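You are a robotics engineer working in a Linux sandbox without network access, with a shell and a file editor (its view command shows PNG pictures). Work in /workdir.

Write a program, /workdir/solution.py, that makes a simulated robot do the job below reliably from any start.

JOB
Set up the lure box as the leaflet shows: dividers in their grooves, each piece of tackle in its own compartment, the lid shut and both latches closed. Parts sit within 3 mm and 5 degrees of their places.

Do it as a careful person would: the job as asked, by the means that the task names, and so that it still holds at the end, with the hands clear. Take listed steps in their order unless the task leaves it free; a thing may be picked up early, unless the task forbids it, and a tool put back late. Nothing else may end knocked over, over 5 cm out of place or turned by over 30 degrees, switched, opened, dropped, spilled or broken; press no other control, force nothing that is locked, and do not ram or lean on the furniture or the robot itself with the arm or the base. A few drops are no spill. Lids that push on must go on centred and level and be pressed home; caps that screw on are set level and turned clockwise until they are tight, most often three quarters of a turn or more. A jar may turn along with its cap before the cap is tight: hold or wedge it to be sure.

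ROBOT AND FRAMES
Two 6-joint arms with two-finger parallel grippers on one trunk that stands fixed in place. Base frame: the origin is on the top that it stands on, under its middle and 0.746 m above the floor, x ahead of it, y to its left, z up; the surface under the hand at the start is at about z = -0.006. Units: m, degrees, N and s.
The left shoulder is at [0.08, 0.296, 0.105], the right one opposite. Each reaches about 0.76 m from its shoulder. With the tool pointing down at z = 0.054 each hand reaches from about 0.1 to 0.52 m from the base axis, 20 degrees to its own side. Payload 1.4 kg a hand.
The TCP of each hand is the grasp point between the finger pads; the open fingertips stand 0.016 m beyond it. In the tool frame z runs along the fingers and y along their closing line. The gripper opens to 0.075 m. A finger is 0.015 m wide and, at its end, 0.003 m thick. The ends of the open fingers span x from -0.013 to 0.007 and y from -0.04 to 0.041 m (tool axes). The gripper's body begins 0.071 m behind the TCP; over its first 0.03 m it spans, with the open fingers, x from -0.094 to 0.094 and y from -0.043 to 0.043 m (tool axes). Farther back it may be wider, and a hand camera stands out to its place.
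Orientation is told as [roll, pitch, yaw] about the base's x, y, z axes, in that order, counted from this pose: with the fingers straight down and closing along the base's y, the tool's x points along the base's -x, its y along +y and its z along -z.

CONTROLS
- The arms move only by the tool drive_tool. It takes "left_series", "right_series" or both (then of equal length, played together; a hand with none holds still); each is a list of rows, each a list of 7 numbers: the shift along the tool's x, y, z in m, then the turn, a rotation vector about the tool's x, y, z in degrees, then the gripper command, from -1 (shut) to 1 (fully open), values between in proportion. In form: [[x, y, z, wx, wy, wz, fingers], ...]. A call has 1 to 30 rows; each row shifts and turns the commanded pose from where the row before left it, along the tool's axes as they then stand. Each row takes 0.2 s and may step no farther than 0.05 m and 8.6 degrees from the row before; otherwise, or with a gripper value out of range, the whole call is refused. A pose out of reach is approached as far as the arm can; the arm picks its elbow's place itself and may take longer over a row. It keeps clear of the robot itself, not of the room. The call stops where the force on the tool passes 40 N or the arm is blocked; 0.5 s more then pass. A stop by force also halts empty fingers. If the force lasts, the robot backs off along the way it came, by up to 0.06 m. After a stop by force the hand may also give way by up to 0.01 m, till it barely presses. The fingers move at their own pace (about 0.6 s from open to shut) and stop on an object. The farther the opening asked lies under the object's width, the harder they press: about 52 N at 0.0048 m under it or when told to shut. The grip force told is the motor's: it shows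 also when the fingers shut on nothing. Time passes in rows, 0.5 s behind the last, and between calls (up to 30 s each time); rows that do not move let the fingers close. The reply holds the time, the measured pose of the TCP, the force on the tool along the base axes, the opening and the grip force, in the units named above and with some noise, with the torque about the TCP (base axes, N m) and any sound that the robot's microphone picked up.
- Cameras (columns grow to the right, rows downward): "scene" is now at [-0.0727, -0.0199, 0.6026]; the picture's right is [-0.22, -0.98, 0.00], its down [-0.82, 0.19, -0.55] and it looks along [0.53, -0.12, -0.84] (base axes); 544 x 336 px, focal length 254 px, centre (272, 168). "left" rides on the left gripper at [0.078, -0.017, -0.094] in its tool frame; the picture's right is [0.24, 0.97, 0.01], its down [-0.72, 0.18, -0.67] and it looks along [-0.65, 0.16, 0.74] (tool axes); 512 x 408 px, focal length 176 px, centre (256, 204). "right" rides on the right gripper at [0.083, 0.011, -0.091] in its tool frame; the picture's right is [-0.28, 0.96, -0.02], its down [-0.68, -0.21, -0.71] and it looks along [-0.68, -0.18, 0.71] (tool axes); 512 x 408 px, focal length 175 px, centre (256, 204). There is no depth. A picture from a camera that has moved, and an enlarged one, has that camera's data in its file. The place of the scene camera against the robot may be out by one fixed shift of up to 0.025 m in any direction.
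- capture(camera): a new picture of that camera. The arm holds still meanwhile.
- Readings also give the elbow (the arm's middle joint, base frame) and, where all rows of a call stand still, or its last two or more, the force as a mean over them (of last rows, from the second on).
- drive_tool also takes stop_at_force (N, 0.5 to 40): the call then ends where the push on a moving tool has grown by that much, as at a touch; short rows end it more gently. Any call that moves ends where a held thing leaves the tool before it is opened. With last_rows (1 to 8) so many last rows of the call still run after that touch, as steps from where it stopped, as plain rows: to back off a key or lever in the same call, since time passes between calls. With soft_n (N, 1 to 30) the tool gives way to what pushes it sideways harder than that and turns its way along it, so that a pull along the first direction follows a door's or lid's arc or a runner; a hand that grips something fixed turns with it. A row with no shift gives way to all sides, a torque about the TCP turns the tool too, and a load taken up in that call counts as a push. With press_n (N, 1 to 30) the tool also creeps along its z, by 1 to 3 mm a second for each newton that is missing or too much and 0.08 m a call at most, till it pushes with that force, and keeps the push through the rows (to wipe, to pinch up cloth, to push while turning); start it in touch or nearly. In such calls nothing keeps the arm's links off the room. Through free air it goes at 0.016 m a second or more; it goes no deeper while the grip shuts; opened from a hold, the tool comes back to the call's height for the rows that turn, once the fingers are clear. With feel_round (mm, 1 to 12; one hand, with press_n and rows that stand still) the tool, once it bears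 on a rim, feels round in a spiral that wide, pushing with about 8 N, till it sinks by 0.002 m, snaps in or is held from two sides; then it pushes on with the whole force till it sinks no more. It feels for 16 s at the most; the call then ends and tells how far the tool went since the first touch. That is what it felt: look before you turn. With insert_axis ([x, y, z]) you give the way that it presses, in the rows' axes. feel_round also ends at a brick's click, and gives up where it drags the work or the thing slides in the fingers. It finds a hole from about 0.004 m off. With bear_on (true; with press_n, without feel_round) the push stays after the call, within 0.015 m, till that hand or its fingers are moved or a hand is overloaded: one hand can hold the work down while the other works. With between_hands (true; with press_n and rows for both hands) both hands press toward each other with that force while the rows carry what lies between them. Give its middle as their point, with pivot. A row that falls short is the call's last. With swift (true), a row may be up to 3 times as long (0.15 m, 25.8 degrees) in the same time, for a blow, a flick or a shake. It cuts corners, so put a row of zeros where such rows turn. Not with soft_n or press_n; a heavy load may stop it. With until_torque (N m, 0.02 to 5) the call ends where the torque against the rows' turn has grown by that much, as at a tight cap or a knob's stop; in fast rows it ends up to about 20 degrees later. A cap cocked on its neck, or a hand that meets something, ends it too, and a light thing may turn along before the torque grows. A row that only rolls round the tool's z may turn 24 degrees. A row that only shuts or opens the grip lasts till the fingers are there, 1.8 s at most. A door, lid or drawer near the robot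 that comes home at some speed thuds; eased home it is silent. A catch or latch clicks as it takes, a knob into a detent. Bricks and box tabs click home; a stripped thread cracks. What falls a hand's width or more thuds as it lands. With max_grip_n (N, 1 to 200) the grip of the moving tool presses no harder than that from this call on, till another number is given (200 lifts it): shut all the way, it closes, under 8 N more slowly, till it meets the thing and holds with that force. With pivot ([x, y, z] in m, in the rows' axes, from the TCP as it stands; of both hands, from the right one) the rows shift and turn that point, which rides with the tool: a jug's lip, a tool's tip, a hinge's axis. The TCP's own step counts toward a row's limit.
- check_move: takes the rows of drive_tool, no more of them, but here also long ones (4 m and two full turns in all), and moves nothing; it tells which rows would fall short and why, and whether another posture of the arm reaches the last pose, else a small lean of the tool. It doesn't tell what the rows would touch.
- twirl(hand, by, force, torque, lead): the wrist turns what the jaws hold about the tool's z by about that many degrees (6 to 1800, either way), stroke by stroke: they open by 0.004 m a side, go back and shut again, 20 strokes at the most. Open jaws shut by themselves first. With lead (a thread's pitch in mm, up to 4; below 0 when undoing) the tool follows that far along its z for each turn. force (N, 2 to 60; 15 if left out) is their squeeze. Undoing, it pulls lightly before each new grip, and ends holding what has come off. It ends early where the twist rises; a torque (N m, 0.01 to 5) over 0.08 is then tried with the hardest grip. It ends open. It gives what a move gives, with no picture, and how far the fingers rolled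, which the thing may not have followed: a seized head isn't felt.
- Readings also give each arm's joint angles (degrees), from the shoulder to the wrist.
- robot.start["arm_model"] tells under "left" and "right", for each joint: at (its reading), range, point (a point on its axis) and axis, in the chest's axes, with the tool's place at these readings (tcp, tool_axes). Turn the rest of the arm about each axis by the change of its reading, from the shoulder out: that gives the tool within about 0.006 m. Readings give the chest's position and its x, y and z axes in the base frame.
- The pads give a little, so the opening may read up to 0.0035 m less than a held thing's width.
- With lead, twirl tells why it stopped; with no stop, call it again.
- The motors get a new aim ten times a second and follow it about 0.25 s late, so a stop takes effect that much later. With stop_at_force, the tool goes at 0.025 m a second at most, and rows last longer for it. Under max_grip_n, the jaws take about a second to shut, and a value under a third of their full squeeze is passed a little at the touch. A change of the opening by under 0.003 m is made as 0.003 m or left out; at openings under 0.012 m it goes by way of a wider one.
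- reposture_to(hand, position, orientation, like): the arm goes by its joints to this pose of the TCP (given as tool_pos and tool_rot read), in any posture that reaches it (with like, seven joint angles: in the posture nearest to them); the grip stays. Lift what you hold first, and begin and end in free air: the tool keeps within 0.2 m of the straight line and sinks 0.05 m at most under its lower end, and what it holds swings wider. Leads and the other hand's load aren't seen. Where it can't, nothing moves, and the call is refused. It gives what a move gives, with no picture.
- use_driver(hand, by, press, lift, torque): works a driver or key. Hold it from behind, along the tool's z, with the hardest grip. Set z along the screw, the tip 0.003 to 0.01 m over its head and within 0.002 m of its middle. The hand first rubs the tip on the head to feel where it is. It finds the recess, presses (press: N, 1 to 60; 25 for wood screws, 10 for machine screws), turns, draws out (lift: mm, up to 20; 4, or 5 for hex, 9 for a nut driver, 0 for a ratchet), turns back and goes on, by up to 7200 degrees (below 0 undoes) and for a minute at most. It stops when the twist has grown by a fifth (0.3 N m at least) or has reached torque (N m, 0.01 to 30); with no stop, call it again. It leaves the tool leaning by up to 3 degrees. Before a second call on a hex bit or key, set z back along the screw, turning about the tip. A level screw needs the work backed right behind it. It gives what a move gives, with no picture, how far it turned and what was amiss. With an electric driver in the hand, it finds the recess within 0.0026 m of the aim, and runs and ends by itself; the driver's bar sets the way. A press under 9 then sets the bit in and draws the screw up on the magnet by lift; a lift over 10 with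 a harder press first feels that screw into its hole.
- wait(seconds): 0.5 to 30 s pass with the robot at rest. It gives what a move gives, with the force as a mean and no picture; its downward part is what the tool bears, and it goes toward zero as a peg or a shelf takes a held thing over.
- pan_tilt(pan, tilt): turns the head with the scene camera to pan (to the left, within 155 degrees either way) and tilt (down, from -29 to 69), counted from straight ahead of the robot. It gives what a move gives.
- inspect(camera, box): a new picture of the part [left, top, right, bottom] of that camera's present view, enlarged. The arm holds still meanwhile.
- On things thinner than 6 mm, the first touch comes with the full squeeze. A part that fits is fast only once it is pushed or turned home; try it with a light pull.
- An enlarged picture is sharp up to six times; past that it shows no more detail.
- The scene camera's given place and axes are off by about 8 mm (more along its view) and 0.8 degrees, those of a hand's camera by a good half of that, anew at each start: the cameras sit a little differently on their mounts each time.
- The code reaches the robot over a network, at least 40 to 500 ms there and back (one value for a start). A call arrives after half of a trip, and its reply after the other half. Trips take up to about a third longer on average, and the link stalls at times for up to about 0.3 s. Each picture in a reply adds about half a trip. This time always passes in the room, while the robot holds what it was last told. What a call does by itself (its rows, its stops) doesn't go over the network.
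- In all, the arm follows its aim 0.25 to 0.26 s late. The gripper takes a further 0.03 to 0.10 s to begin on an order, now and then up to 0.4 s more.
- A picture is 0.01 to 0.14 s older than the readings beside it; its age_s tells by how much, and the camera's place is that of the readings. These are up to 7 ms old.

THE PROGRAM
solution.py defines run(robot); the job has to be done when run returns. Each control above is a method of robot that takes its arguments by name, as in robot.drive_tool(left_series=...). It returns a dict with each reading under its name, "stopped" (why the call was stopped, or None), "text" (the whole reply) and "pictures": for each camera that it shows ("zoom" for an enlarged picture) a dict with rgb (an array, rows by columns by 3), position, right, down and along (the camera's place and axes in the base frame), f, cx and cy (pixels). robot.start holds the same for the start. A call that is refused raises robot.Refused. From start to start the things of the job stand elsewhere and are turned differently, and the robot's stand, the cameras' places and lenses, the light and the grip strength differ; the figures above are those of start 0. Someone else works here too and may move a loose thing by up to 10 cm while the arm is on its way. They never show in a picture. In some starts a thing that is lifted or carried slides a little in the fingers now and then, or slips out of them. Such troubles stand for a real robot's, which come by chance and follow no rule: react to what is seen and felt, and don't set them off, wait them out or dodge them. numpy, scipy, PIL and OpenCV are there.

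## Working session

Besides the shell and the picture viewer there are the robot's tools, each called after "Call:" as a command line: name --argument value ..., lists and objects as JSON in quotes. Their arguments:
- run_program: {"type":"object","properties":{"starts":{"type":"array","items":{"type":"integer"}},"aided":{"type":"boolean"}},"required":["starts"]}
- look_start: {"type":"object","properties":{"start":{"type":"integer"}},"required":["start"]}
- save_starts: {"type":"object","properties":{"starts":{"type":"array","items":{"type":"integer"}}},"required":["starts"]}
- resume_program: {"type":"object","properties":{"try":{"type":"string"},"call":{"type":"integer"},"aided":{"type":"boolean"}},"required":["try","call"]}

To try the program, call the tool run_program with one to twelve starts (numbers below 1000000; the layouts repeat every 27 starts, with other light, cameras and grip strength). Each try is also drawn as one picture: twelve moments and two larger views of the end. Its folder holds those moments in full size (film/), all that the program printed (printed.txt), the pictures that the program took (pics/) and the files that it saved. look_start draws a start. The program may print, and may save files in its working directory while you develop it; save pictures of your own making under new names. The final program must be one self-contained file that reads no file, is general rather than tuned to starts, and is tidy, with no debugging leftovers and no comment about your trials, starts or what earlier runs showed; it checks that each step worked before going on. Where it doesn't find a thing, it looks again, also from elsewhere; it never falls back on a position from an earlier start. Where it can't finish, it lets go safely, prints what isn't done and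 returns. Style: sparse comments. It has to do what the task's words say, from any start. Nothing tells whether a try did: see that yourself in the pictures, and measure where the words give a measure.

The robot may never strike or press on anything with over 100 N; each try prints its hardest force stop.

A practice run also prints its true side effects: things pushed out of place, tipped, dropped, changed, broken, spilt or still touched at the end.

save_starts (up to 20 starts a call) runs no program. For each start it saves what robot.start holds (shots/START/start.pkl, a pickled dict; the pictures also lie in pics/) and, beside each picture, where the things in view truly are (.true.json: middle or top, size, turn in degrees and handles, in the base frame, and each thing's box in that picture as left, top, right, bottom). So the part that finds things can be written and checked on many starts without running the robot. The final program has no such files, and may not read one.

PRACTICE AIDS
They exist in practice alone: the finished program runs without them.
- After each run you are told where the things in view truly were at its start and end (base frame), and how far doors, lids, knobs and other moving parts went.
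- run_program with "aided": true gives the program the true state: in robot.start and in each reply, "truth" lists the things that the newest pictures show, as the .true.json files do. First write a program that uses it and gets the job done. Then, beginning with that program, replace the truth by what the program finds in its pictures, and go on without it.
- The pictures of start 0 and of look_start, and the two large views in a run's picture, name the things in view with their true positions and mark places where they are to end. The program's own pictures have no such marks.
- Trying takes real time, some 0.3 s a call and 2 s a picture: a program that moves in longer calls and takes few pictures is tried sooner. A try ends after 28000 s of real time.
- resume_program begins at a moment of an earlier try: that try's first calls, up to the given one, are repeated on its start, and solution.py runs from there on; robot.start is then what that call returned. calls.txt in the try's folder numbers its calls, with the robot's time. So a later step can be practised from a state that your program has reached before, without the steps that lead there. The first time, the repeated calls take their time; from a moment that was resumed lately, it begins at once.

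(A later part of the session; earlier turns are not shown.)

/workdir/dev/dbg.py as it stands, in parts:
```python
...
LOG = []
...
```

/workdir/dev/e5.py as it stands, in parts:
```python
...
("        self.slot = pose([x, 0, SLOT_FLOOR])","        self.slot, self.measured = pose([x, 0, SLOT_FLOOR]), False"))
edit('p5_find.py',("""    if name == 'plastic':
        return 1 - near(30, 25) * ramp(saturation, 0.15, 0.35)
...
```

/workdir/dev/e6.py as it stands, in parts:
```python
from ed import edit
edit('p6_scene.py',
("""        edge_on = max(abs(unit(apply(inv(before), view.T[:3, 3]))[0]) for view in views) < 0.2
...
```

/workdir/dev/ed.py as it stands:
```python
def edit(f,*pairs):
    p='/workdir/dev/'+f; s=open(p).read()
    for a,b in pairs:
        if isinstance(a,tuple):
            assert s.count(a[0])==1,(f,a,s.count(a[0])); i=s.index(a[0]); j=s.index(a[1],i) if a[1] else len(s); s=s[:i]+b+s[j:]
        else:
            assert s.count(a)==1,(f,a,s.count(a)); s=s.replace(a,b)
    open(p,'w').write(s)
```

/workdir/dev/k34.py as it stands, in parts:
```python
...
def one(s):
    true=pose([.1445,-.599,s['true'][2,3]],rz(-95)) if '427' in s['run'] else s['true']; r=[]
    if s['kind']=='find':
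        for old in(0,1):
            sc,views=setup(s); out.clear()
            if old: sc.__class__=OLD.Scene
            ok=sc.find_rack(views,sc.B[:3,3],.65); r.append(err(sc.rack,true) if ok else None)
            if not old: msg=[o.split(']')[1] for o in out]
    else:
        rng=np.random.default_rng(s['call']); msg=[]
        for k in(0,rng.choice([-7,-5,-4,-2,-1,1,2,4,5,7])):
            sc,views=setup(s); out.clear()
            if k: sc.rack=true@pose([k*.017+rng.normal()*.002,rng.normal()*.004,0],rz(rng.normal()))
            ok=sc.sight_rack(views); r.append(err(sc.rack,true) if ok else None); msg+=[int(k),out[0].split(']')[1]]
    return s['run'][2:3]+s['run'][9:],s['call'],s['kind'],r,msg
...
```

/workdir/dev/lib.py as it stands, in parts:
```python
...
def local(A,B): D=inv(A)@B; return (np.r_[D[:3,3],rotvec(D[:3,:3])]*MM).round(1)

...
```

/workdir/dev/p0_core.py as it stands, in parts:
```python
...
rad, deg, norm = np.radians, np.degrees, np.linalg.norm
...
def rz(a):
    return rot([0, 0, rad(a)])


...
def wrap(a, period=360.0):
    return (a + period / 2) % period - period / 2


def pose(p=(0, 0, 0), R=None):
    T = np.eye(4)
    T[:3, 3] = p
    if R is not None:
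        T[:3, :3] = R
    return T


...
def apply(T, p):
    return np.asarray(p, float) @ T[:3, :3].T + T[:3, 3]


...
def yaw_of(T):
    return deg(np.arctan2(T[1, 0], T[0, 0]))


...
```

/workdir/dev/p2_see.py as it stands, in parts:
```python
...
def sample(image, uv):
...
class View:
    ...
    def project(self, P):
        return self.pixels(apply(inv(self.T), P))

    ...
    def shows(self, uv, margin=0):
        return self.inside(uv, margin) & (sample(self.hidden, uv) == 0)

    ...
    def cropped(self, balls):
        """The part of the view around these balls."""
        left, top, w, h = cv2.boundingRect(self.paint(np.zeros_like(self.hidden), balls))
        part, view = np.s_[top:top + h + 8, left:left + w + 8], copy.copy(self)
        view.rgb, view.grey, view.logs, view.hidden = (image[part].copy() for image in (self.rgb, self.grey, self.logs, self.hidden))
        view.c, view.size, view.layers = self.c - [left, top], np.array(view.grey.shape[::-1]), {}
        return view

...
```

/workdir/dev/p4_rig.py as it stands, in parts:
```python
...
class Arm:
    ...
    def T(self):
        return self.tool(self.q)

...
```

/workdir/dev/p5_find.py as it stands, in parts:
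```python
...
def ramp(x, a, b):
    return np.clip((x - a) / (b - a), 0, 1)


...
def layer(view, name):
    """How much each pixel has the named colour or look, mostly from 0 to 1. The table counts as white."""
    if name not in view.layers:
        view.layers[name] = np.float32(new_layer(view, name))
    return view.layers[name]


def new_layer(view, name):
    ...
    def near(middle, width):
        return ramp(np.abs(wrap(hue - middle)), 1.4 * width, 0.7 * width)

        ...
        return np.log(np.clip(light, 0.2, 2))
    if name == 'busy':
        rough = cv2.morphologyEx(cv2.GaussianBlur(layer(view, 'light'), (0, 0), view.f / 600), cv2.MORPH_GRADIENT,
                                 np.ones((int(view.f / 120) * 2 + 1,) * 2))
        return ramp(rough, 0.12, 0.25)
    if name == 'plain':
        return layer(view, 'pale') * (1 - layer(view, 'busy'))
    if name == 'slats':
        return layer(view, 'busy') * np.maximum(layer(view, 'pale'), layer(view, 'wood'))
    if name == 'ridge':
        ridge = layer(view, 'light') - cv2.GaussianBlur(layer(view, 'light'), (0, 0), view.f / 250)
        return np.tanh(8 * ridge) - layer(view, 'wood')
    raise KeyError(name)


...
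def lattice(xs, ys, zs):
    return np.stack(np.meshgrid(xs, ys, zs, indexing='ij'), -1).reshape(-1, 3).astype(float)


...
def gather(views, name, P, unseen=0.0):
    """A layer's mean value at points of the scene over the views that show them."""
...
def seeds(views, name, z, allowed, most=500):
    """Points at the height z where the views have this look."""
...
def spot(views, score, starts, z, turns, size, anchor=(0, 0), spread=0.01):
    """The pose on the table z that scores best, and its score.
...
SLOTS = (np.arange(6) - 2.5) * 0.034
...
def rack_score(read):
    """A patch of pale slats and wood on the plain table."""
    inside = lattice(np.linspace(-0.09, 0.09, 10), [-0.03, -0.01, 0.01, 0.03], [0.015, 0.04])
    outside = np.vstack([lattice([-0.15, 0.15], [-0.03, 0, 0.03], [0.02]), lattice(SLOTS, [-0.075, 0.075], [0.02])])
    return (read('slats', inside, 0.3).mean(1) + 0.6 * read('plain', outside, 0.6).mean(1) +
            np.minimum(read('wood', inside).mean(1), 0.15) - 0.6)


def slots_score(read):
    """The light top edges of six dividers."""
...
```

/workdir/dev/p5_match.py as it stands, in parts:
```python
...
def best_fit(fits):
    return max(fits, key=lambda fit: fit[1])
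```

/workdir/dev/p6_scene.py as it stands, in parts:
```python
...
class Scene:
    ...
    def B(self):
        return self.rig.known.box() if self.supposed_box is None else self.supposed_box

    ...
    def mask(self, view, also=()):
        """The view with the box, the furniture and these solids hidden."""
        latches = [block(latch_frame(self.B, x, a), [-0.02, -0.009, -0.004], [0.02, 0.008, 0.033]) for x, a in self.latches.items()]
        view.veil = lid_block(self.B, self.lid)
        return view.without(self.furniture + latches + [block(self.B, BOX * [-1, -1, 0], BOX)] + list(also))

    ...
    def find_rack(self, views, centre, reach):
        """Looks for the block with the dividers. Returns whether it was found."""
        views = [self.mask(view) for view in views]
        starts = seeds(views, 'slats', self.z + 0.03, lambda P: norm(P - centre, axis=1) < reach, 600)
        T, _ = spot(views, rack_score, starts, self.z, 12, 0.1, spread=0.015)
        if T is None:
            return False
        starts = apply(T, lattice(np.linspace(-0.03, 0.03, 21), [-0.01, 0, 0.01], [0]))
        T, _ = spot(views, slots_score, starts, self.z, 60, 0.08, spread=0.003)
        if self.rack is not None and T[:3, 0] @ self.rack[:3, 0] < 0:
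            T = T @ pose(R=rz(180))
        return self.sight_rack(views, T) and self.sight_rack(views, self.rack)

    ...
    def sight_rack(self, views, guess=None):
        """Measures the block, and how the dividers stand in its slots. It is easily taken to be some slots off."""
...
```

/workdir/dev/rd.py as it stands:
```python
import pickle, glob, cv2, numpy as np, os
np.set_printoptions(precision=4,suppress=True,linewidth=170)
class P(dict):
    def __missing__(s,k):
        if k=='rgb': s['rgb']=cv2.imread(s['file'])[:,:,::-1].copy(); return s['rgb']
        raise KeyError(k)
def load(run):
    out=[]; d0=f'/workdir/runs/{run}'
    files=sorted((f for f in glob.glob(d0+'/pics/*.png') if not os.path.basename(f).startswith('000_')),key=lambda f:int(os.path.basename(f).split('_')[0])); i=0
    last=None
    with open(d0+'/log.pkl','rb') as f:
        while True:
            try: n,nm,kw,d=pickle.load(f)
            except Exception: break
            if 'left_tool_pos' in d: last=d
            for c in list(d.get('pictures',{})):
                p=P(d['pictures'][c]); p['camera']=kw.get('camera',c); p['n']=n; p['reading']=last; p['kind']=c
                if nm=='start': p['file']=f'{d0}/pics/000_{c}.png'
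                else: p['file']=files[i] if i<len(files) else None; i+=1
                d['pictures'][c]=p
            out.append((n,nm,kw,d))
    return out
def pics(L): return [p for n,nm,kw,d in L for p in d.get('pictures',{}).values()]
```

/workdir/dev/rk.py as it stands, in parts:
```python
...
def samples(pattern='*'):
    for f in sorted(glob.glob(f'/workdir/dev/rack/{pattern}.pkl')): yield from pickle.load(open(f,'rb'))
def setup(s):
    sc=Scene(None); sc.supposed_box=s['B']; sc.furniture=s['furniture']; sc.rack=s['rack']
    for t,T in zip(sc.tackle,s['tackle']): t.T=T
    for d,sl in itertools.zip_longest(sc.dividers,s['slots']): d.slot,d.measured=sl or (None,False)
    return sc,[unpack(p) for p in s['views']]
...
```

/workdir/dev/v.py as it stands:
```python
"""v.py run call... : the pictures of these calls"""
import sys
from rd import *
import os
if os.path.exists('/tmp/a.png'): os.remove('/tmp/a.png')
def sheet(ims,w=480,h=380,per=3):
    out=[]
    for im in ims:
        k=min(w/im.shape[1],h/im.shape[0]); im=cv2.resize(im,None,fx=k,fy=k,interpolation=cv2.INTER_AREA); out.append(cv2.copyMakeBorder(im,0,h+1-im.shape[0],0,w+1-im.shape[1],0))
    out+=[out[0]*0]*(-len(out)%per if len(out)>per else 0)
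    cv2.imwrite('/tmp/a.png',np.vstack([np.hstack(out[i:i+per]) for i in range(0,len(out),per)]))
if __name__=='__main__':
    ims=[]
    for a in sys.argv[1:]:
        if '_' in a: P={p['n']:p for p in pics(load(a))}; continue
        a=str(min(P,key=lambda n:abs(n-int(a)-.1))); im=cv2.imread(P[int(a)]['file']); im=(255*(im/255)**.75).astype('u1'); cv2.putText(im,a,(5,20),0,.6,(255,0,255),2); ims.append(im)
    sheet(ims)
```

View /tmp/a.png

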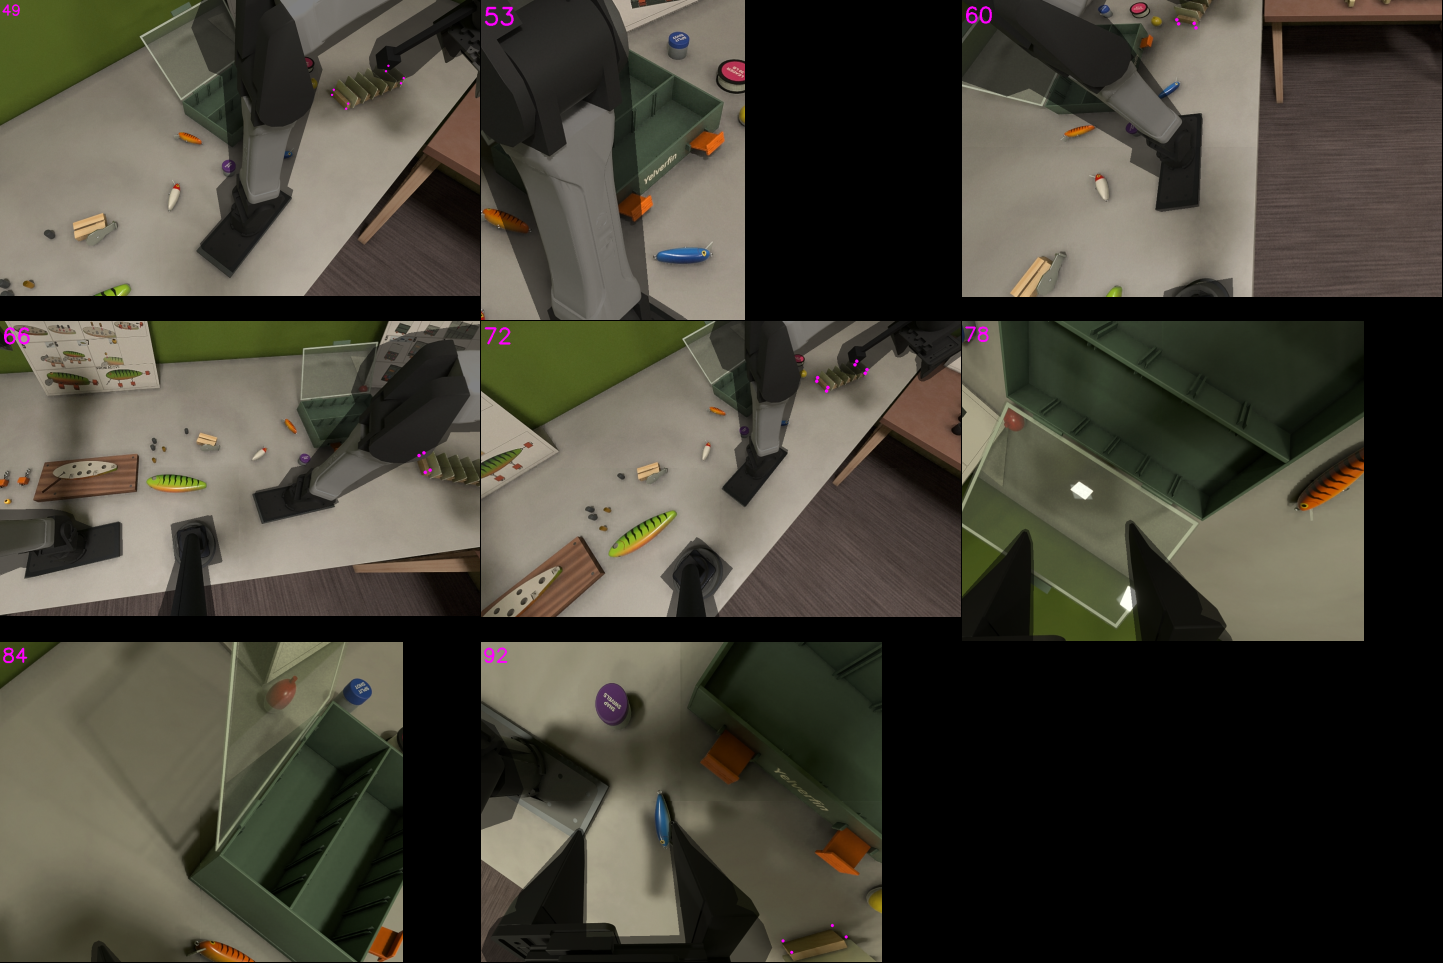

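```bash
cd /workdir/dev && cat > k37.py <<'E'
from rk import *
from v import sheet
out=[]; lib.LOG[:]=[out.append]; ims=[]
for s in samples('049_start445'):
    if s['call'] not in (49,66,72): continue
    sc,views=setup(s); vs=[sc.mask(v) for v in views]; T=s['true']
    rd=lambda name,points,unseen=0.0: gather(vs,name,apply(T,points)[None],unseen)
    starts = seeds(vs, 'slats', sc.z + 0.03, lambda P: norm(P - sc.B[:3,3], axis=1) < .65, 600)
    print(s['call'],'true',rack_score(rd),slots_score(rd),len(starts),(norm(starts-T[:3,3],axis=1)<.05).sum())
    for k in range(4):
        S,q=spot(vs,rack_score,starts,sc.z,12,.1,spread=.015); print('  ',S[:2,3].round(3),round(yaw_of(S)),round(q,3)); starts=starts[norm(starts-S[:3,3],axis=1)>.1]
    out.clear(); print(sc.sight_rack(vs,T),out)
    v=vs[0].cropped(np.array([[*T[:3,3],.16]]))
    ims+=[v.rgb[...,::-1].astype('u1')]+[np.dstack([(layer(v,n)*255).astype('u1')]*3) for n in('busy','slats')]
    print(np.median(sample(layer(vs[0],'hsv'),vs[0].project(apply(T,lattice(SLOTS,[-.02,0,.02],[.035])))),axis=0))
sheet(ims,300,220)
E
time python3 k37.py
```

```text
49 true [0.2723] [0.2475] 358 7
   [-0.158 -0.414] -94 0.718
   [ 0.297 -0.084] 37 0.591
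   [-0.17  -0.515] -99 0.695
   [ 0.026 -0.762] -131 0.552
True ['rack [ 0.031 -0.82  -0.003] -114.063 0.397 True 0.681 20']
[68.369   0.2565  0.4659]
66 true [-0.0026] [-0.1427] 329 8
   [ 0.305 -0.071] -154 0.599
   [ 0.028 -0.77 ] -102 0.501
   [-0.183 -0.6  ] 82 0.559
   [-0.148 -0.524] 78 0.532
True ['rack [ 0.034 -0.81  -0.003] -113.245 0.447 True 0.643 18']
[58.9083  0.2475  0.3572]
72 true [0.1753] [0.4132] 400 3
   [-0.16  -0.408] -92 0.702
   [-0.163 -0.471] 83 0.666
   [ 0.012 -0.762] 57 0.646
   [ 0.307 -0.08 ] 27 0.593
True ['rack [ 0.031 -0.819 -0.003] -113.958 0.337 True 0.661 20']
[67.4585  0.269   0.4344]
real	0m16.896s
user	0m17.020s
sys	0m0.139s
```

View /tmp/a.png

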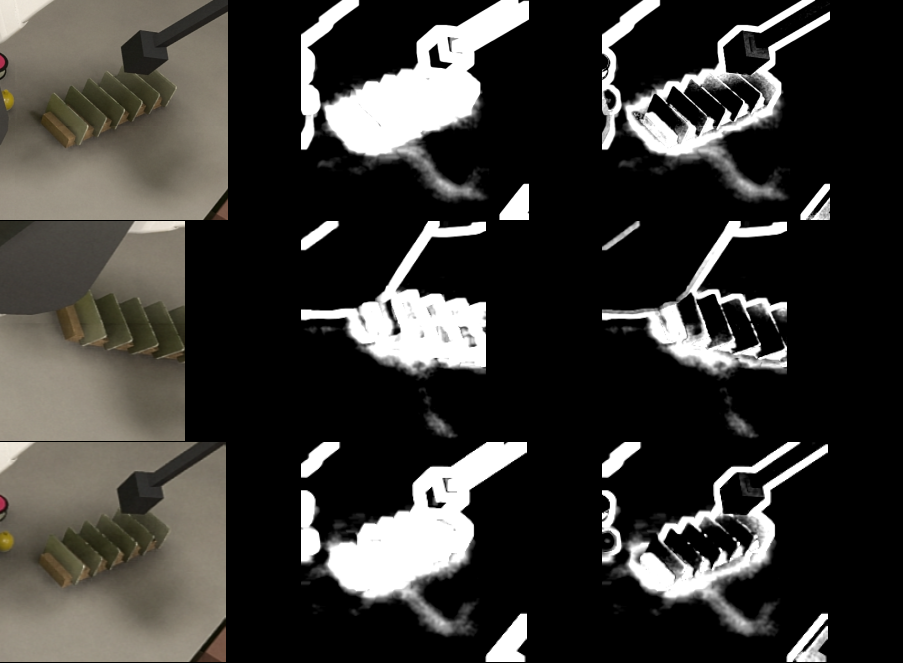

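```bash
cd /workdir/dev && grep " rack " ../runs/049_start445/out.txt | awk '{for(i=1;i<=NF;i++) if($i ~ /\]$/){q=$(i+2)}; if(q>0.22) print}' | cut -c1-100; python3 - <<'E'
from ed import edit
edit('p5_find.py',("""        return layer(view, 'busy') * np.maximum(layer(view, 'pale'), layer(view, 'wood'))
""","""        shaded = near(70, 25) * ramp(saturation, 0.42, 0.33) * ramp(light, 0.2, 0.3)
        return layer(view, 'busy') * np.max([layer(view, 'pale'), layer(view, 'wood'), shaded], axis=0)
"""))
E
cat > k38.py <<'E'
from rk import *
def one(s):
    true=pose([.1445,-.599,s['true'][2,3]],rz(-95)) if '427' in s['run'] else s['true']
    sc,views=setup(s); vs=[sc.mask(v) for v in views]; r=[]
    vis=vs[0].shows(vs[0].project(apply(true,lattice(SLOTS,[-.03,0,.03],[.03])))).mean()
    starts = seeds(vs, 'slats', sc.z + 0.03, lambda P: norm(P - sc.B[:3,3], axis=1) < .65, 600)
    for k in range(4):
        S,q=spot(vs,rack_score,starts,sc.z,12,.1,spread=.015)
        if S is None: break
        starts=starts[norm(starts-S[:3,3],axis=1)>.14]
        S2,q2=spot(vs, slots_score, apply(S, lattice(np.linspace(-0.03, 0.03, 21), [-0.01, 0, 0.01], [0])), sc.z, 60, 0.08, spread=0.003)
        e=local(true,S2); r.append('%s%.2f/%.2f'%('*' if abs(e[0])<130 and abs(e[1])<20 and abs(wrap(e[5],180))<10 else ' ',q,q2))
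    return s['run'][1:3]+s['run'][9:],s['call'],'%.1f'%vis,' '.join(r)
from multiprocessing import Pool
with Pool(2) as P:
    for r in P.imap(one,(s for s in samples() if s['kind']=='find' and not('427' in s['run'] and s['call']>180))): print(*r,flush=True)
E
time python3 k38.py
```

```text
268 542 rack [ 0.459 -0.955 -0.003] -46.392 0.250 True 0.012 20
274 551 rack [-0.196 -0.693 -0.003] 83.571 0.400 True 0.148 19
274 551 rack [-0.191 -0.694 -0.003] 83.580 0.351 True 0.131 19
278 571 rack [-0.21  -0.812 -0.003] 83.911 0.346 True 0.254 18
283 594 rack [-0.188 -0.645 -0.003] 84.179 0.412 True 0.034 21
283 594 rack [-0.191 -0.674 -0.003] 83.918 0.773 True -0.303 22
287 614 rack [-0.202 -0.742 -0.003] 83.346 0.287 True 0.108 17
329 680 rack [ 0.465 -0.933 -0.003] 124.345 0.314 True -0.013 19
329 680 rack [ 0.465 -0.933 -0.003] 124.783 0.340 True 0.004 20
34220 46 1.0 *1.10/2.20 *0.79/1.58  0.51/0.70  0.42/0.52
34223 46 1.0 *1.03/2.17 *0.77/1.42  0.54/0.59  0.45/0.56
37232 48 0.9 *1.02/1.94 *0.66/0.98  0.57/0.70  0.41/0.65
37235 48 1.0 *0.97/1.92  0.66/0.95  0.59/0.77  0.46/0.38
37236 47 1.0 *1.06/2.26 *0.71/1.42  0.61/0.60  0.60/0.64
37237 47 1.0 *0.92/1.74 *0.82/1.16  0.48/0.59  0.65/0.94
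37238 50 0.0  0.63/0.60  0.64/0.62  0.58/0.49  0.43/0.57
37238 54 0.0  0.34/0.39  0.25/0.40  0.13/0.17
37238 62 0.7 *0.89/1.35  0.62/0.50  0.51/0.46  0.42/0.50
37240 50 1.0 *1.10/1.85 *0.81/1.06  0.55/0.53  0.44/0.54
37241 50 1.0 *1.07/2.05 *0.78/1.20 *0.66/1.25  0.53/0.74
37242 49 1.0 *1.08/2.21  0.70/1.00 *0.77/1.41  0.59/0.72
38216 47 1.0 *1.00/2.09 *0.81/1.42  0.51/0.65  0.43/0.54
38217 47 0.1  0.86/0.66  0.65/0.58  0.66/0.60  0.60/0.76
38217 51 0.0  0.29/0.30  0.31/0.45  0.24/0.37  0.11/0.13
38217 56 0.9 *0.83/1.12  0.62/0.62 *0.52/0.64  0.50/0.68
38217 62 0.0  0.83/0.54  0.65/0.63  0.61/0.70  0.66/0.36
38217 68 0.8  0.83/0.57 *0.75/1.37  0.69/0.59  0.62/0.61
38217 74 1.0 *0.56/0.85 *0.46/0.65  0.38/0.44  0.41/0.50
38217 80 0.5 *0.53/0.86  0.36/0.50  0.30/0.39  0.28/0.37
38218 47 0.9 *1.02/1.95  0.52/0.77  0.50/0.60  0.48/0.57
38219 47 1.0 *1.12/2.43 *0.74/1.13  0.70/0.75  0.48/0.57
38221 48 1.0 *0.99/2.01  0.73/1.15 *0.76/1.27  0.53/0.66
38223 46 1.0 *1.02/2.19 *0.67/1.00  0.53/0.58  0.45/0.58
38225 49 1.0 *1.04/1.88 *0.72/1.02  0.54/0.58  0.63/0.80
38228 47 1.0 *0.91/1.92 *0.71/1.43  0.59/0.90  0.56/0.47
38229 57 0.4 *0.81/1.09  0.82/0.72  0.72/0.62  0.63/0.62
38229 60 0.0  0.37/0.56  0.40/0.55  0.29/0.46  0.15/0.19
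38229 67 0.4  0.78/0.94  0.85/0.70  0.69/0.47  0.54/0.70
38229 73 0.7 *0.88/1.37  0.62/0.59  0.57/0.54  0.63/0.38
39216 46 1.0 *1.00/2.12 *0.80/1.39  0.52/0.63  0.42/0.49
39219 48 1.0 *1.12/2.48 *0.74/1.01  0.71/0.74  0.49/0.59
39221 48 1.0 *1.00/2.03 *0.78/1.29  0.69/0.89  0.53/0.63
39231 47 1.0 *0.96/2.00  0.54/0.73  0.50/0.68  0.51/0.59
39238 50 0.0  0.63/0.79  0.60/0.60  0.64/0.52  0.50/0.35
39238 54 0.0  0.32/0.38  0.25/0.41  0.13/0.17
39238 62 0.4 *0.91/1.32  0.61/0.48  0.48/0.45  0.43/0.51
39241 50 1.0 *1.07/2.04 *0.82/1.37  0.76/1.12  0.53/0.77
39242 49 1.0 *1.07/2.17 *0.67/1.18  0.59/0.74  0.67/1.02
40219 47 1.0 *1.13/2.45 *0.74/1.13  0.71/0.80  0.47/0.56
40241 50 1.0 *1.07/2.05 *0.82/1.38  0.68/1.01  0.53/0.72
40266 46 1.0 *0.89/2.03 *0.65/1.27  0.54/0.72  0.51/0.49
40300 53 1.0 *1.12/2.20 *0.83/1.47  0.38/0.58  0.38/0.56
40302 47 1.0 *1.02/2.21 *0.81/1.39 *0.73/1.17  0.53/0.66
40303 53 1.0 *1.02/1.85 *0.82/1.28 *0.63/1.08  0.51/0.51
40304 43 1.0 *1.04/2.18 *0.79/1.27  0.53/0.73  0.52/0.69
40306 52 1.0 *1.04/1.92 *0.79/1.19  0.49/0.47  0.47/0.53
40307 47 1.0 *0.93/1.99 *0.82/1.25 *0.74/1.13  0.60/0.71
41302 47 1.0 *1.00/2.19 *0.83/1.42 *0.74/1.42  0.54/0.72
41304 43 1.0 *1.04/2.19 *0.74/1.28  0.53/0.70  0.51/0.67
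41307 49 1.0 *0.94/2.01 *0.81/1.25  0.61/0.75 *0.72/1.13
41416 46 0.7 *0.77/1.69  0.72/0.70 *0.72/1.54  0.64/0.45
41417 49 1.0 *0.90/1.91 *0.62/1.21  0.57/0.69 *0.61/0.86
41418 49 0.6 *0.88/1.37  0.81/0.78  0.61/0.59  0.70/0.74
41418 53 0.0  0.27/0.30  0.21/0.36  0.14/0.18  0.15/0.27
41418 58 0.6 *0.87/1.09  0.75/1.00  0.41/0.82  0.45/0.65
41419 50 1.0 *1.05/1.95 *0.77/1.29  0.70/0.92  0.50/0.71
41420 48 1.0 *0.96/2.04  0.60/0.71 *0.81/1.36  0.57/0.77
41421 47 0.8 *0.94/1.67  0.69/0.86  0.61/0.53  0.63/0.71
46427 48 0.0  0.81/0.70  0.68/0.65  0.73/0.66  0.43/0.55
46427 52 0.0  0.42/0.57  0.27/0.44  0.27/0.37  0.22/0.31
46427 60 0.7 *0.94/1.53  0.71/0.73 *0.76/1.17  0.50/0.65
46428 47 1.0 *0.96/2.12 *0.69/1.15 *0.62/1.31  0.60/0.86
46429 49 1.0 *1.08/1.70 *0.78/0.97  0.45/0.65  0.33/0.43
46430 51 1.0 *1.09/2.10 *0.78/1.22  0.55/0.47 *0.72/1.29
46431 49 1.0 *1.10/2.18 *0.75/1.24  0.58/0.73  0.68/1.00
46432 47 1.0 *0.94/1.94 *0.67/1.28  0.48/0.63  0.42/0.58
46434 47 1.0 *1.01/1.99  0.54/0.60  0.46/0.43  0.48/0.44
46435 47 1.0 *1.15/2.35 *0.86/1.40  0.55/0.67  0.49/0.33
46436 46 1.0 *1.10/2.16 *0.73/1.33  0.50/0.65  0.44/0.63
49445 49 0.7 *0.96/1.41  0.72/0.64  0.59/0.58  0.62/0.56
49445 53 0.0  0.49/0.67  0.37/0.65  0.25/0.37  0.22/0.28
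49445 60 0.4  0.77/0.90  0.68/0.60  0.57/0.41  0.47/0.45
49445 66 0.7 *0.92/1.15  0.60/0.57  0.55/0.51  0.53/0.50
49445 72 0.5  0.90/1.14  0.70/0.65  0.60/0.55 *0.67/0.95
49445 78 0.0  0.38/0.40  0.33/0.47  0.32/0.49  0.29/0.37
49445 84 0.0  0.44/0.49  0.35/0.47  0.28/0.38  0.32/0.54
49445 92 0.1  0.32/0.51  0.21/0.29  0.20/0.31  0.19/0.31
real	0m56.740s
user	1m47.343s
sys	0m2.707s
```

```bash
cd /workdir/dev && for r in 437 438 439 440 441 442 443 444; do grep " rack \[" ../runs/049_start$r/out.txt | awk '{printf "%s/%s%s ", $(NF-3), $(NF-1), ($(NF-2)=="True"?"*":"")} END{print ""}' | sed 's/0\.\([0-9][0-9]\)[0-9]/\1/g'; done; python3 - <<'E'
from ed import edit
edit('p6_scene.py',(("        T, _ = spot(views, rack_score, starts","        if self.rack is not None and T[:3, 0]"),
"""        fits = [(None, 0.8)]
        while len(starts) and len(fits) < 4:
            T, _ = spot(views, rack_score, starts, self.z, 12, 0.1, spread=0.015)
            starts = starts[norm(starts - T[:3, 3], axis=1) > 0.14]
            close = apply(T, lattice(np.linspace(-0.03, 0.03, 21), [-0.01, 0, 0.01], [0]))
            fits.append(spot(views, slots_score, close, self.z, 60, 0.08, spread=0.003))
        T, _ = best_fit(fits)
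        if T is None:
            return False
"""))
E
grep -n "def find_rack" -A20 p6_scene.py; cat ed.py; sed -i 's/for old in(0,1)/for old in(0,)/' k34.py; time python3 k34.py find | cut -c1-150
```

```text
54/44* 54/44* 49/52 43/65 44/70 56/77 56/86 60/81 51/92 53/95 
54/42* 48/35* 46/64 41/61 46/71 50/67 56/87 54/96 
51/62* 52/53* 44/61 43/63 46/73 44/70 48/78 49/88 
51/57* 50/56* 51/67 54/69 53/76 51/85 56/89 60/84 
50/42* 44/40* 52/51 48/55 48/66 49/78 50/83 44/83 47/84 
34/57* 46/48* 34/59 47/67 50/85 47/86 48/91 58/94 51/93 46/93 
54/37* 50/38* 45/55 54/50 54/72 51/81 53/90 55/92 
56/36* 52/33* 47/49 46/43 51/67 44/80 60/95 53/88 50/90 50/96 59/1.007 58/98 
266:    def find_rack(self, views, centre, reach):
267-        """Looks for the block with the dividers. Returns whether it was found."""
268-        views = [self.mask(view) for view in views]
269-        starts = seeds(views, 'slats', self.z + 0.03, lambda P: norm(P - centre, axis=1) < reach, 600)
270-        fits = [(None, 0.8)]
271-        while len(starts) and len(fits) < 4:
272-            T, _ = spot(views, rack_score, starts, self.z, 12, 0.1, spread=0.015)
273-            starts = starts[norm(starts - T[:3, 3], axis=1) > 0.14]
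274-            close = apply(T, lattice(np.linspace(-0.03, 0.03, 21), [-0.01, 0, 0.01], [0]))
275-            fits.append(spot(views, slots_score, close, self.z, 60, 0.08, spread=0.003))
276-        T, _ = best_fit(fits)
277-        if T is None:
278-            return False
279-        if self.rack is not None and T[:3, 0] @ self.rack[:3, 0] < 0:
280-            T = T @ pose(R=rz(180))
281-        return self.sight_rack(views, T) and self.sight_rack(views, self.rack)
282-
283-    def wood_overlap(self, view, T):
284-        """How well the wood in the view agrees with the block at T."""
285-        seen, wood = (rack_mask(view, T, 1.7) > 0) & (view.hidden == 0), layer(view, 'wood')
286-        bare = rack_mask(view, T) > view.without([d.solid(T @ d.slot) for d in self.racked]).hidden
def edit(f,*pairs):
    p='/workdir/dev/'+f; s=open(p).read()
    for a,b in pairs:
        if isinstance(a,tuple):
            assert s.count(a[0])==1,(f,a,s.count(a[0])); i=s.index(a[0]); j=s.index(a[1],i) if a[1] else len(s); s=s[:i]+b+s[j:]
        else:
            assert s.count(a)==1,(f,a,s.count(a)); s=s.replace(a,b)
    open(p,'w').write(s)
7238 50 find [None] []
7238 54 find [None] []
7238 62 find [(23, 3, 0)] [' 85.846 0.385 True 0.072 21', ' 85.888 0.382 True 0.045 21']
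8217 47 find [None] []
8217 51 find [None] []
8217 56 find [None] [' -72.016 0.272 True 0.632 23']
8217 62 find [None] []
8218 47 find [(-34, 0, 0)] [' 142.261 0.551 True 0.373 7', ' 142.123 0.481 True 0.351 8']
8229 60 find [None] []
8229 67 find [None] [' -158.037 0.062 True 0.249 18']
8229 73 find [(-15, -12, 0)] [' 65.468 0.517 True 0.349 19', ' 65.475 0.473 True 0.349 19']
9238 50 find [None] []
9238 54 find [None] []
9238 62 find [(73, 2, 0)] [' -94.017 0.382 True 0.058 21', ' -94.203 0.380 True 0.041 22']
1418 53 find [None] []
6427 48 find [None] []
6427 52 find [None] []
9445 53 find [None] []
9445 60 find [None] [' 20.960 0.074 True 0.193 17']
9445 66 find [None] [' 73.720 0.280 True 0.469 22']
9445 72 find [None] [' 56.640 0.227 True 0.226 19']
9445 78 find [None] []
9445 84 find [None] []
9445 92 find [None] []
78
real	5m48.462s
user	11m19.704s
sys	0m3.273s
```

```bash
cd /workdir && sed -n 297,345p runs/049_start437/out.txt | cut -c1-150; grep -h "cal \[" runs/042_start302/out.txt runs/039_start221/out.txt runs/041_start302/out.txt
```

```text
470 776 == stow the leader spool
470 776 plan leader spool 14.000 11.346 5.662
471 782 go right [ 12.   9. 109.  48.   3.  12.] 10 None
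473 782 sight 0.470
473 782 take leader spool 13.550 right (-15, 0, 0, 0) 13.550 moved [-0.4 -0.8  0.4  0.   0.   0. ] 
475 785 keeled 0.194 0.073 -98.087
475 785 found blue crankbait [ 0.317 -0.131 -0.004] 90.680 0.519 0.073
475 785 keeled 0.110 0.095 -48.002
475 785 found blue crankbait [ 0.313 -0.136 -0.004] 19.093 0.517 0.095
476 785 sight 0.468
476 785 take leader spool 13.550 right (-15, 0, 0, 0) 13.550 moved [ 0.2 -0.2 -0.   0.   0.   0. ] 
482 795 gripped None 0.001 54.500 [0.3, 1.9, -0.6]
484 803 go right [63. 58. 31. 77.  5. 23.] 10 None
485 803 box right 0.599 0.601 [ 1.4 -0.3 -0.   0.   0.  -0. ]
489 803 box scene 0.667 0.668 [-0.5  0.1 -0.   0.   0.   0. ]
489 803 held 0.531 [-2.2  2.4  2.6  0.  -0.  -0. ] 
493 808 hover [-0.695 -0.584 43.786]
494 810 down 0.031 None [0.317 0.134 1.867] [5.8, 10.0, 2.0]
495 812 down 0.014 None [-0.133  0.255 -1.276] [7.6, 12.4, 1.7]
496 813 down 0.003 None [0.225 0.986 1.258] [6.0, 12.7, 2.5]
502 819 near [0.456 0.757 3.064]
505 822 set [0.486 0.711 3.082]
509 827 box right 0.573 0.576 [ 1.3 -1.3  0.   0.   0.  -0.1]
510 827 seat leader spool 0.378 [ 3.8 -0.9  0.1  0.   0.   0. ] 
510 827 plan leader spool 5.896 11.346 2.596
512 839 go right [-125.    0.   65.   75.    0.    0.] 22 None
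518 840 stopover 8.125 [ 0.42   0.04  -0.004]
520 853 go right [65. 51. 46. 67. 13. 38.] 18 None
521 853 box right 0.545 0.545 [-0.7 -0.9  0.   0.   0.  -0.2]
522 853 seat leader spool 0.335 [ 3.8 -0.4  0.1  0.   0.  -0. ] 
522 853 take leader spool 5.896 right (-22, 0, 0, 300) 5.961 moved [-0.8 -1.   0.   0.   0.  -0.2] 
527 861 gripped None 0.002 54.900 [-1.5, -2.6, 2.3]
529 868 go right [45. 48. 51. 65. 15. 43.] 11 None
531 868 held 0.532 [ 0.5  0.3  0.8  0.  -0.  -0. ] 
534 878 plan leader spool 14.000 11.346 10.880
536 888 go right [-125.    0.   65.   75.    0.    0.] 2 None
537 893 go left [ -1.  -2. 128.  66.  50. -25.] 2 None
538 893 cal [0.56]
538 893 TROUBLE the left hand gets no good view of the box
538 893 plan leader spool 13.550 3.137 4.806
539 897 go left [ -1. -15.  70.  70.   0.   0.] 2 None
545 898 stopover 5.952 [ 0.42  -0.36  -0.004]
547 908 go right [44. 56. 36. 78. 10. 43.] 2 None
549 908 sight 0.445
549 908 take leader spool 13.550 right (-15, 0, 0, 0) 13.252 moved [ 4.1 -0.5  0.4  0.   0.   0. ] 
552 911 sight 0.457
552 911 take leader spool 13.550 right (-15, 0, 0, 0) 13.423 moved [-3.3  1.6 -0.1  0.   0.   0. ] 
558 920 gripped None 0.002 54.900 [-1.9, -3.9, -0.1]
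560 926 go right [63. 60. 27. 79.  5. 23.] 4 None
47 70 cal [0.556 0.508 0.509 0.506 0.529 0.468 0.513 0.466]
47 70 cal [0.509 0.506 0.529 0.468 0.513 0.466 0.556 0.508]
47 70 cal [0.528 0.468 0.513 0.465 0.557 0.508 0.509 0.506]
47 70 cal [0.513 0.466 0.556 0.508 0.509 0.506 0.528 0.468]
292 556 cal [0.592 0.525 0.583 0.578 0.602 0.562 0.628 0.595]
48 85 cal [0.665 0.641 0.607 0.604 0.619 0.643 0.643 0.564]
205 442 cal [0.651 0.59  0.622 0.639 0.567 0.617 0.651 0.62 ]
47 68 cal [0.555 0.51  0.497 0.507 0.529 0.465 0.517 0.466]
47 68 cal [0.497 0.507 0.528 0.465 0.516 0.466 0.554 0.509]
47 68 cal [0.528 0.466 0.515 0.466 0.555 0.51  0.497 0.507]
47 68 cal [0.516 0.466 0.555 0.508 0.498 0.507 0.529 0.465]
```

```bash
cd /workdir && sed -n 330,560p dev/p8_job.py
```

```text
        if self.sight_seat(thing, wide) > thing.good:
            return True
        thing.seat, thing.done = None, False
        if thing in scene.tackle and not self.locate([thing]):
            # It may have been taken for another piece.
            loose = [t for t in scene.tackle if t.seat is None]
            for t in loose:
                t.T = None
            self.locate([thing], [self.look_over()])
            self.locate(loose, [self.overview])
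        return thing.T is not None

    def bring(self, thing, hold, T):
        """Carries the held thing to just above the pose T."""
        try:
            self.go(hold.arm, shifted(grasp(thing, T, hold), hold.out))
        finally:
            self.keep(thing, hold.arm)

    def sight_held(self, thing, hold, over_box):
        """Measures how the thing sits in the fingers, and the box if it is below. Returns False if the box has gone."""
        arm, G = hold.arm, grasp(thing, pose(), hold)
        before = arm.T @ self.offset @ inv(G)
        near, load = moved(before, thing.balls + [0, 0, 0, 0.015]), [thing.solid(before)]
        wide = self.rig.wide(arm.side)
        if over_box and not self.sight_box(wide, load):
            self.find_box()
            return False
        views = [self.rig.close_up(wide, near)]
        if over_box:
            views.append(self.rig.close_up(self.rig.wide('scene'), np.vstack([near[:, :3], self.box_outline()]), 2))
            if not self.sight_box(views[1], load):
                views.pop()
        T, quality = self.scene.fit_held(thing, views, before, arm.T @ pose(PAD))
        log('held', quality, local(before, T), check(self, thing, T))
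        if quality > thing.fair:
            self.offset = inv(arm.T) @ T @ G
        if thing in self.scene.tackle and abs(rotvec(self.offset[:3, :3])[1]) > rad(9):
            turned = min((hold._replace(tilt=tilt) for tilt in TILTS), key=lambda h: norm(gap(arm.T, grasp(thing, T, h))[3:]))
            if turned.tilt != hold.tilt:
                self.hold, self.offset = turned, inv(arm.T) @ grasp(thing, T, turned)
                raise Trouble('the %s has turned in the fingers' % thing.name)
        return True

    def sight_seat(self, thing, wide, within=0.0017):
        """Measures a thing in the box; looks at it that agree are averaged. Returns how well its outline fits."""
        scene, before = self.scene, self.scene.where(thing)
        near = self.rig.close_up(wide, moved(before, thing.balls + [0, 0, 0, 0.015]))
        if isinstance(thing, Divider):
            T, quality = scene.outline(thing, [near], before, [0.001, 0.0005, 0.002, 0.01, 0.01, 0.02])
        else:
            T, quality = scene.fit_lying(thing, [near], before)
        log('seat', thing.name, quality, local(scene.B @ thing.place, T), check(self, thing, T))
        if quality > thing.fair:
            thing.looks = min(thing.looks, 2) * (apart(before, T) < 0.0045) + 1
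            thing.seat = inv(scene.B) @ nudged(before, gap(before, T) / thing.looks)
            miss = gap(thing.place, thing.seat)
            thing.done = norm(miss[:2]) < within and miss[2] < 0.0025 and norm(miss[3:]) < rad(3)
        return quality

    def let_go(self, thing, hold, slack=0.007):
        arm, self.held = hold.arm, None
        arm.set_fingers(thing.width + slack)
        arm.glide(shifted(arm.T, 0.8 * hold.out), rest=2)

    def tool_for(self, thing, hold, T):
        """The tool's pose that has the held thing at T."""
        return grasp(thing, T, hold) @ inv(self.offset)

    def set_down(self, thing, hold, T):
        self.bring(thing, hold, T)
        self.sight_held(thing, hold, False)
        arm, P, G = hold.arm, self.tool_for(thing, hold, T), grasp(thing, T, hold)
        q = arm.solve(P, 0)
        if q is None or min(grip_space(self.scene, thing, arm, False).gaps(q)) < 0.002:
            P = pose(apply(P, PAD) + 0.015 * norm(gap(P, G)[3:]) * UP, G[:3, :3]) @ pose(-PAD)
        if arm.glide(shifted(P, 0.01 * UP), shifted(P, -0.0015 * UP), step=0.005, rest=3) or gap(P, arm.T)[2] > 0.007:
            arm.glide(shifted(P, hold.out))
            self.scene.avoided.append(drum(T, 0.01, 0, 0.01))
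            raise Trouble('the %s does not come down onto the table' % thing.name)
        if gap(P, arm.T)[2] > 0.002:
            arm.settle(P, 0.002, 1)
        self.let_go(thing, hold, thing.slack)
        thing.T = T

    def lower(self, arm, P):
        """Comes down to just above the pose P. Returns whether nothing was in the way."""
        arm.settle(shifted(P, 0.044 * UP), 0.0006, 6)
        log('hover', gap(P, arm.T)[:3] @ self.scene.B[:3, :3] * 1000)
        for height, step in ((0.031, 0.004), (0.014, 0.006), (0.003, 0.004)):
            goal = shifted(P, height * UP)
            stopped = arm.glide(goal, step=step)
            log('down', height, stopped, gap(goal, arm.T)[:3] @ self.scene.B[:3, :3] * 1000, self.rig.reply[arm.side + '_wrist_force'])
            if not stopped and 0.003 < gap(goal, arm.T)[2] < 0.006:
                arm.settle(goal, 0.002, 1)
            if stopped or gap(goal, arm.T)[2] > 0.0035:
                return False
        return True

    def leave(self, thing, hold, P):
        """Sets the thing on the box's floor at the tool pose P, lets go and checks how it sits."""
        arm = hold.arm
        if isinstance(thing, Divider):
            for depth in (0.006, 0.012, 0.02):
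                stopped = arm.glide(shifted(P, -depth * UP), step=0.004)
                log('home', gap(P, arm.T)[:3] @ self.scene.B[:3, :3] * 1000, self.rig.reply[arm.side + '_wrist_force'])
                if stopped or gap(P, arm.T)[2] < 0.0018:
                    break
            arm.glide(P, step=0.003)
        else:
            arm.settle(shifted(P, 0.0015 * UP), 0.0007, 6)
            log('near', gap(P, arm.T)[:3] @ self.scene.B[:3, :3] * 1000)
            for _ in range(3):
                if gap(P, arm.T)[2] > 0.0007:
                    arm.settle(P, 0, 1)
        log('set', gap(P, arm.T)[:3] @ self.scene.B[:3, :3] * 1000)
        self.let_go(thing, hold)
        thing.seat = thing.place
        self.sight(thing, arm)

    def set_in(self, thing, hold):
        """Lowers the held thing into its place in the box."""
        scene, arm = self.scene, hold.arm
        nudges = [[0, 0.0015], [0, -0.0015], [0.0012, 0], [-0.0012, 0], [0, 0.003], [0, -0.003]] * isinstance(thing, Divider)
        for nudge in [[0, 0], [0, 0]] + nudges:
            if norm(gap(arm.T, shifted(grasp(thing, scene.B @ thing.place, hold), hold.out))[:3]) > 0.012:
                self.bring(thing, hold, scene.B @ thing.place)
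            if self.sight_held(thing, hold, True):
                P = self.tool_for(thing, hold, scene.B @ pose([*nudge, 0]) @ thing.place)
                if self.lower(arm, P) and arm.has(thing):
                    return self.leave(thing, hold, P)
                arm.glide(shifted(P, hold.out), rest=2)
                self.keep(thing, arm)
        if not nudges:
            self.put_aside(thing, hold)
        raise Trouble('the %s does not go into its place' % thing.name)

    def move_on(self, thing, legs, stop):
        """Takes the thing to its place in the box, or to a stop on the table."""
        _, first, last = legs[0]
        if self.held is not thing:
            if not self.take(thing, first):
                return
            if stop is None and thing in self.scene.tackle and thing.seat is not None and apart(thing.seat, thing.place) < 0.012:
                P = self.tool_for(thing, first, self.scene.B @ thing.place)
                first.arm.glide(shifted(P, 0.004 * UP), step=0.004)
                return self.leave(thing, first, P)
            self.lift(thing, first)
        if stop is None:
            self.set_in(thing, last)
        else:
            self.set_down(thing, last, stop)

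    def ends(self, thing):
        """The holds on a thing where it is, and those at its place."""
        scene = self.scene
        firsts = [self.hold] if self.held is thing else holds(scene, thing, scene.where(thing), thing.seat is not None)
        return firsts, holds(scene, thing, scene.B @ thing.place, True)

    def slide(self, body, goals, worth, spared=None):
        """Slides the box or the rack over the table, first clearing its way. Returns whether a slide was to be had."""
        scene, view = self.scene, self.look_over()
        movable = [t for t in scene.tackle if t is not spared and t.T is not None and top(holds(scene, t, t.T, False)) > 3]
        plan = best_slide(scene, body, goals, worth, view, movable)
        if plan is None:
            log('NO SLIDE', body)
            return False
        log('SLIDE', body, plan.merit, local(scene.pose_of(body), plan.goal), plan.hold[2:6], plan.hold.merit, [t.name for t in plan.in_the_way])
        self.homes.setdefault(body, scene.pose_of(body))
        lane = [around(moved(T, OUTLINES[body])) for T in between(scene.pose_of(body), plan.goal, 4)]
        for thing in plan.in_the_way:
            _, legs, stop = stopover(scene, thing, *self.ends(thing), scene.free_spots(view, lane))
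            if not legs:
                raise Trouble('the %s is in the way of the %s' % (thing.name, body))
            self.move_on(thing, legs, stop)
        handle, hold, arm = plan.handle, plan.hold, plan.hold.arm
        self.take(handle, hold)
        grip = inv(scene.pose_of(body)) @ grasp(handle, scene.where(handle), hold)
        arm.glide(*[T @ grip for T in between(scene.pose_of(body), plan.goal, 12)[1:]], step=0.005, rest=2)
        log('slid', local(plan.goal @ grip, arm.T), self.rig.reply[arm.side + '_wrist_force'])
        T = arm.T @ inv(grip)
        T = pose([*T[:2, 3], scene.z], rz(yaw_of(T)))
        if body == 'box':
            self.known.move_box(T)
            self.known.loosen_box(0.005, 3)
        else:
            scene.rack = T
        self.let_go(handle, hold)
        self.sight(handle, arm)
        log('after', local(plan.goal, scene.pose_of(body)))
        return True

    def begin(self, stroke, styles, opening, skip):
        """Brings an arm to the start of a stroke. Returns the arm and the stroke's poses."""
        found = strokes(self.scene, stroke, styles, opening, skip)
        if not found:
            raise Trouble('no arm reaches it')
        _, arm, style = found[0]
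        log('stroke', stroke.__name__, found[0].merit, arm.side, style)
        self.use(arm)
        arm.opening = opening
        for _ in range(3):
            self.go(arm, stroke(self.scene.B, *style)[0])
            if not self.sight_box(self.rig.wide(arm.side)):
                self.find_box()
            poses = stroke(self.scene.B, *style)
            if norm(gap(arm.T, poses[0])[:3]) < 0.012:
                return arm, poses
        raise Trouble('the box does not stay put')

    # the steps

    def fit_divider(self, groove):
        scene, d = self.scene, self.fitted.get(groove)
        if d is None or d.slot is not None:
            if scene.rack is None and not self.locate(['rack']):
                raise Trouble('the dividers are not to be seen')
            place = pose([*groove, FLOOR])
            lasts = holds(scene, Divider(0), scene.B @ place, True)
            d = max(scene.racked, key=lambda d: top(pairs(d, holds(scene, d, scene.where(d), False), lasts)))
            self.fitted[groove], d.place = d, place
        return self.stow(d)

    def stow(self, thing):
        """Brings a thing one step nearer to its place. Returns whether it is there."""
        scene = self.scene
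        self.begun.add(thing)
        if thing.done:
            return True
        if self.held is not thing and scene.where(thing) is None and not self.recover(thing):
            raise Trouble('the %s is not to be seen' % thing.name)
```

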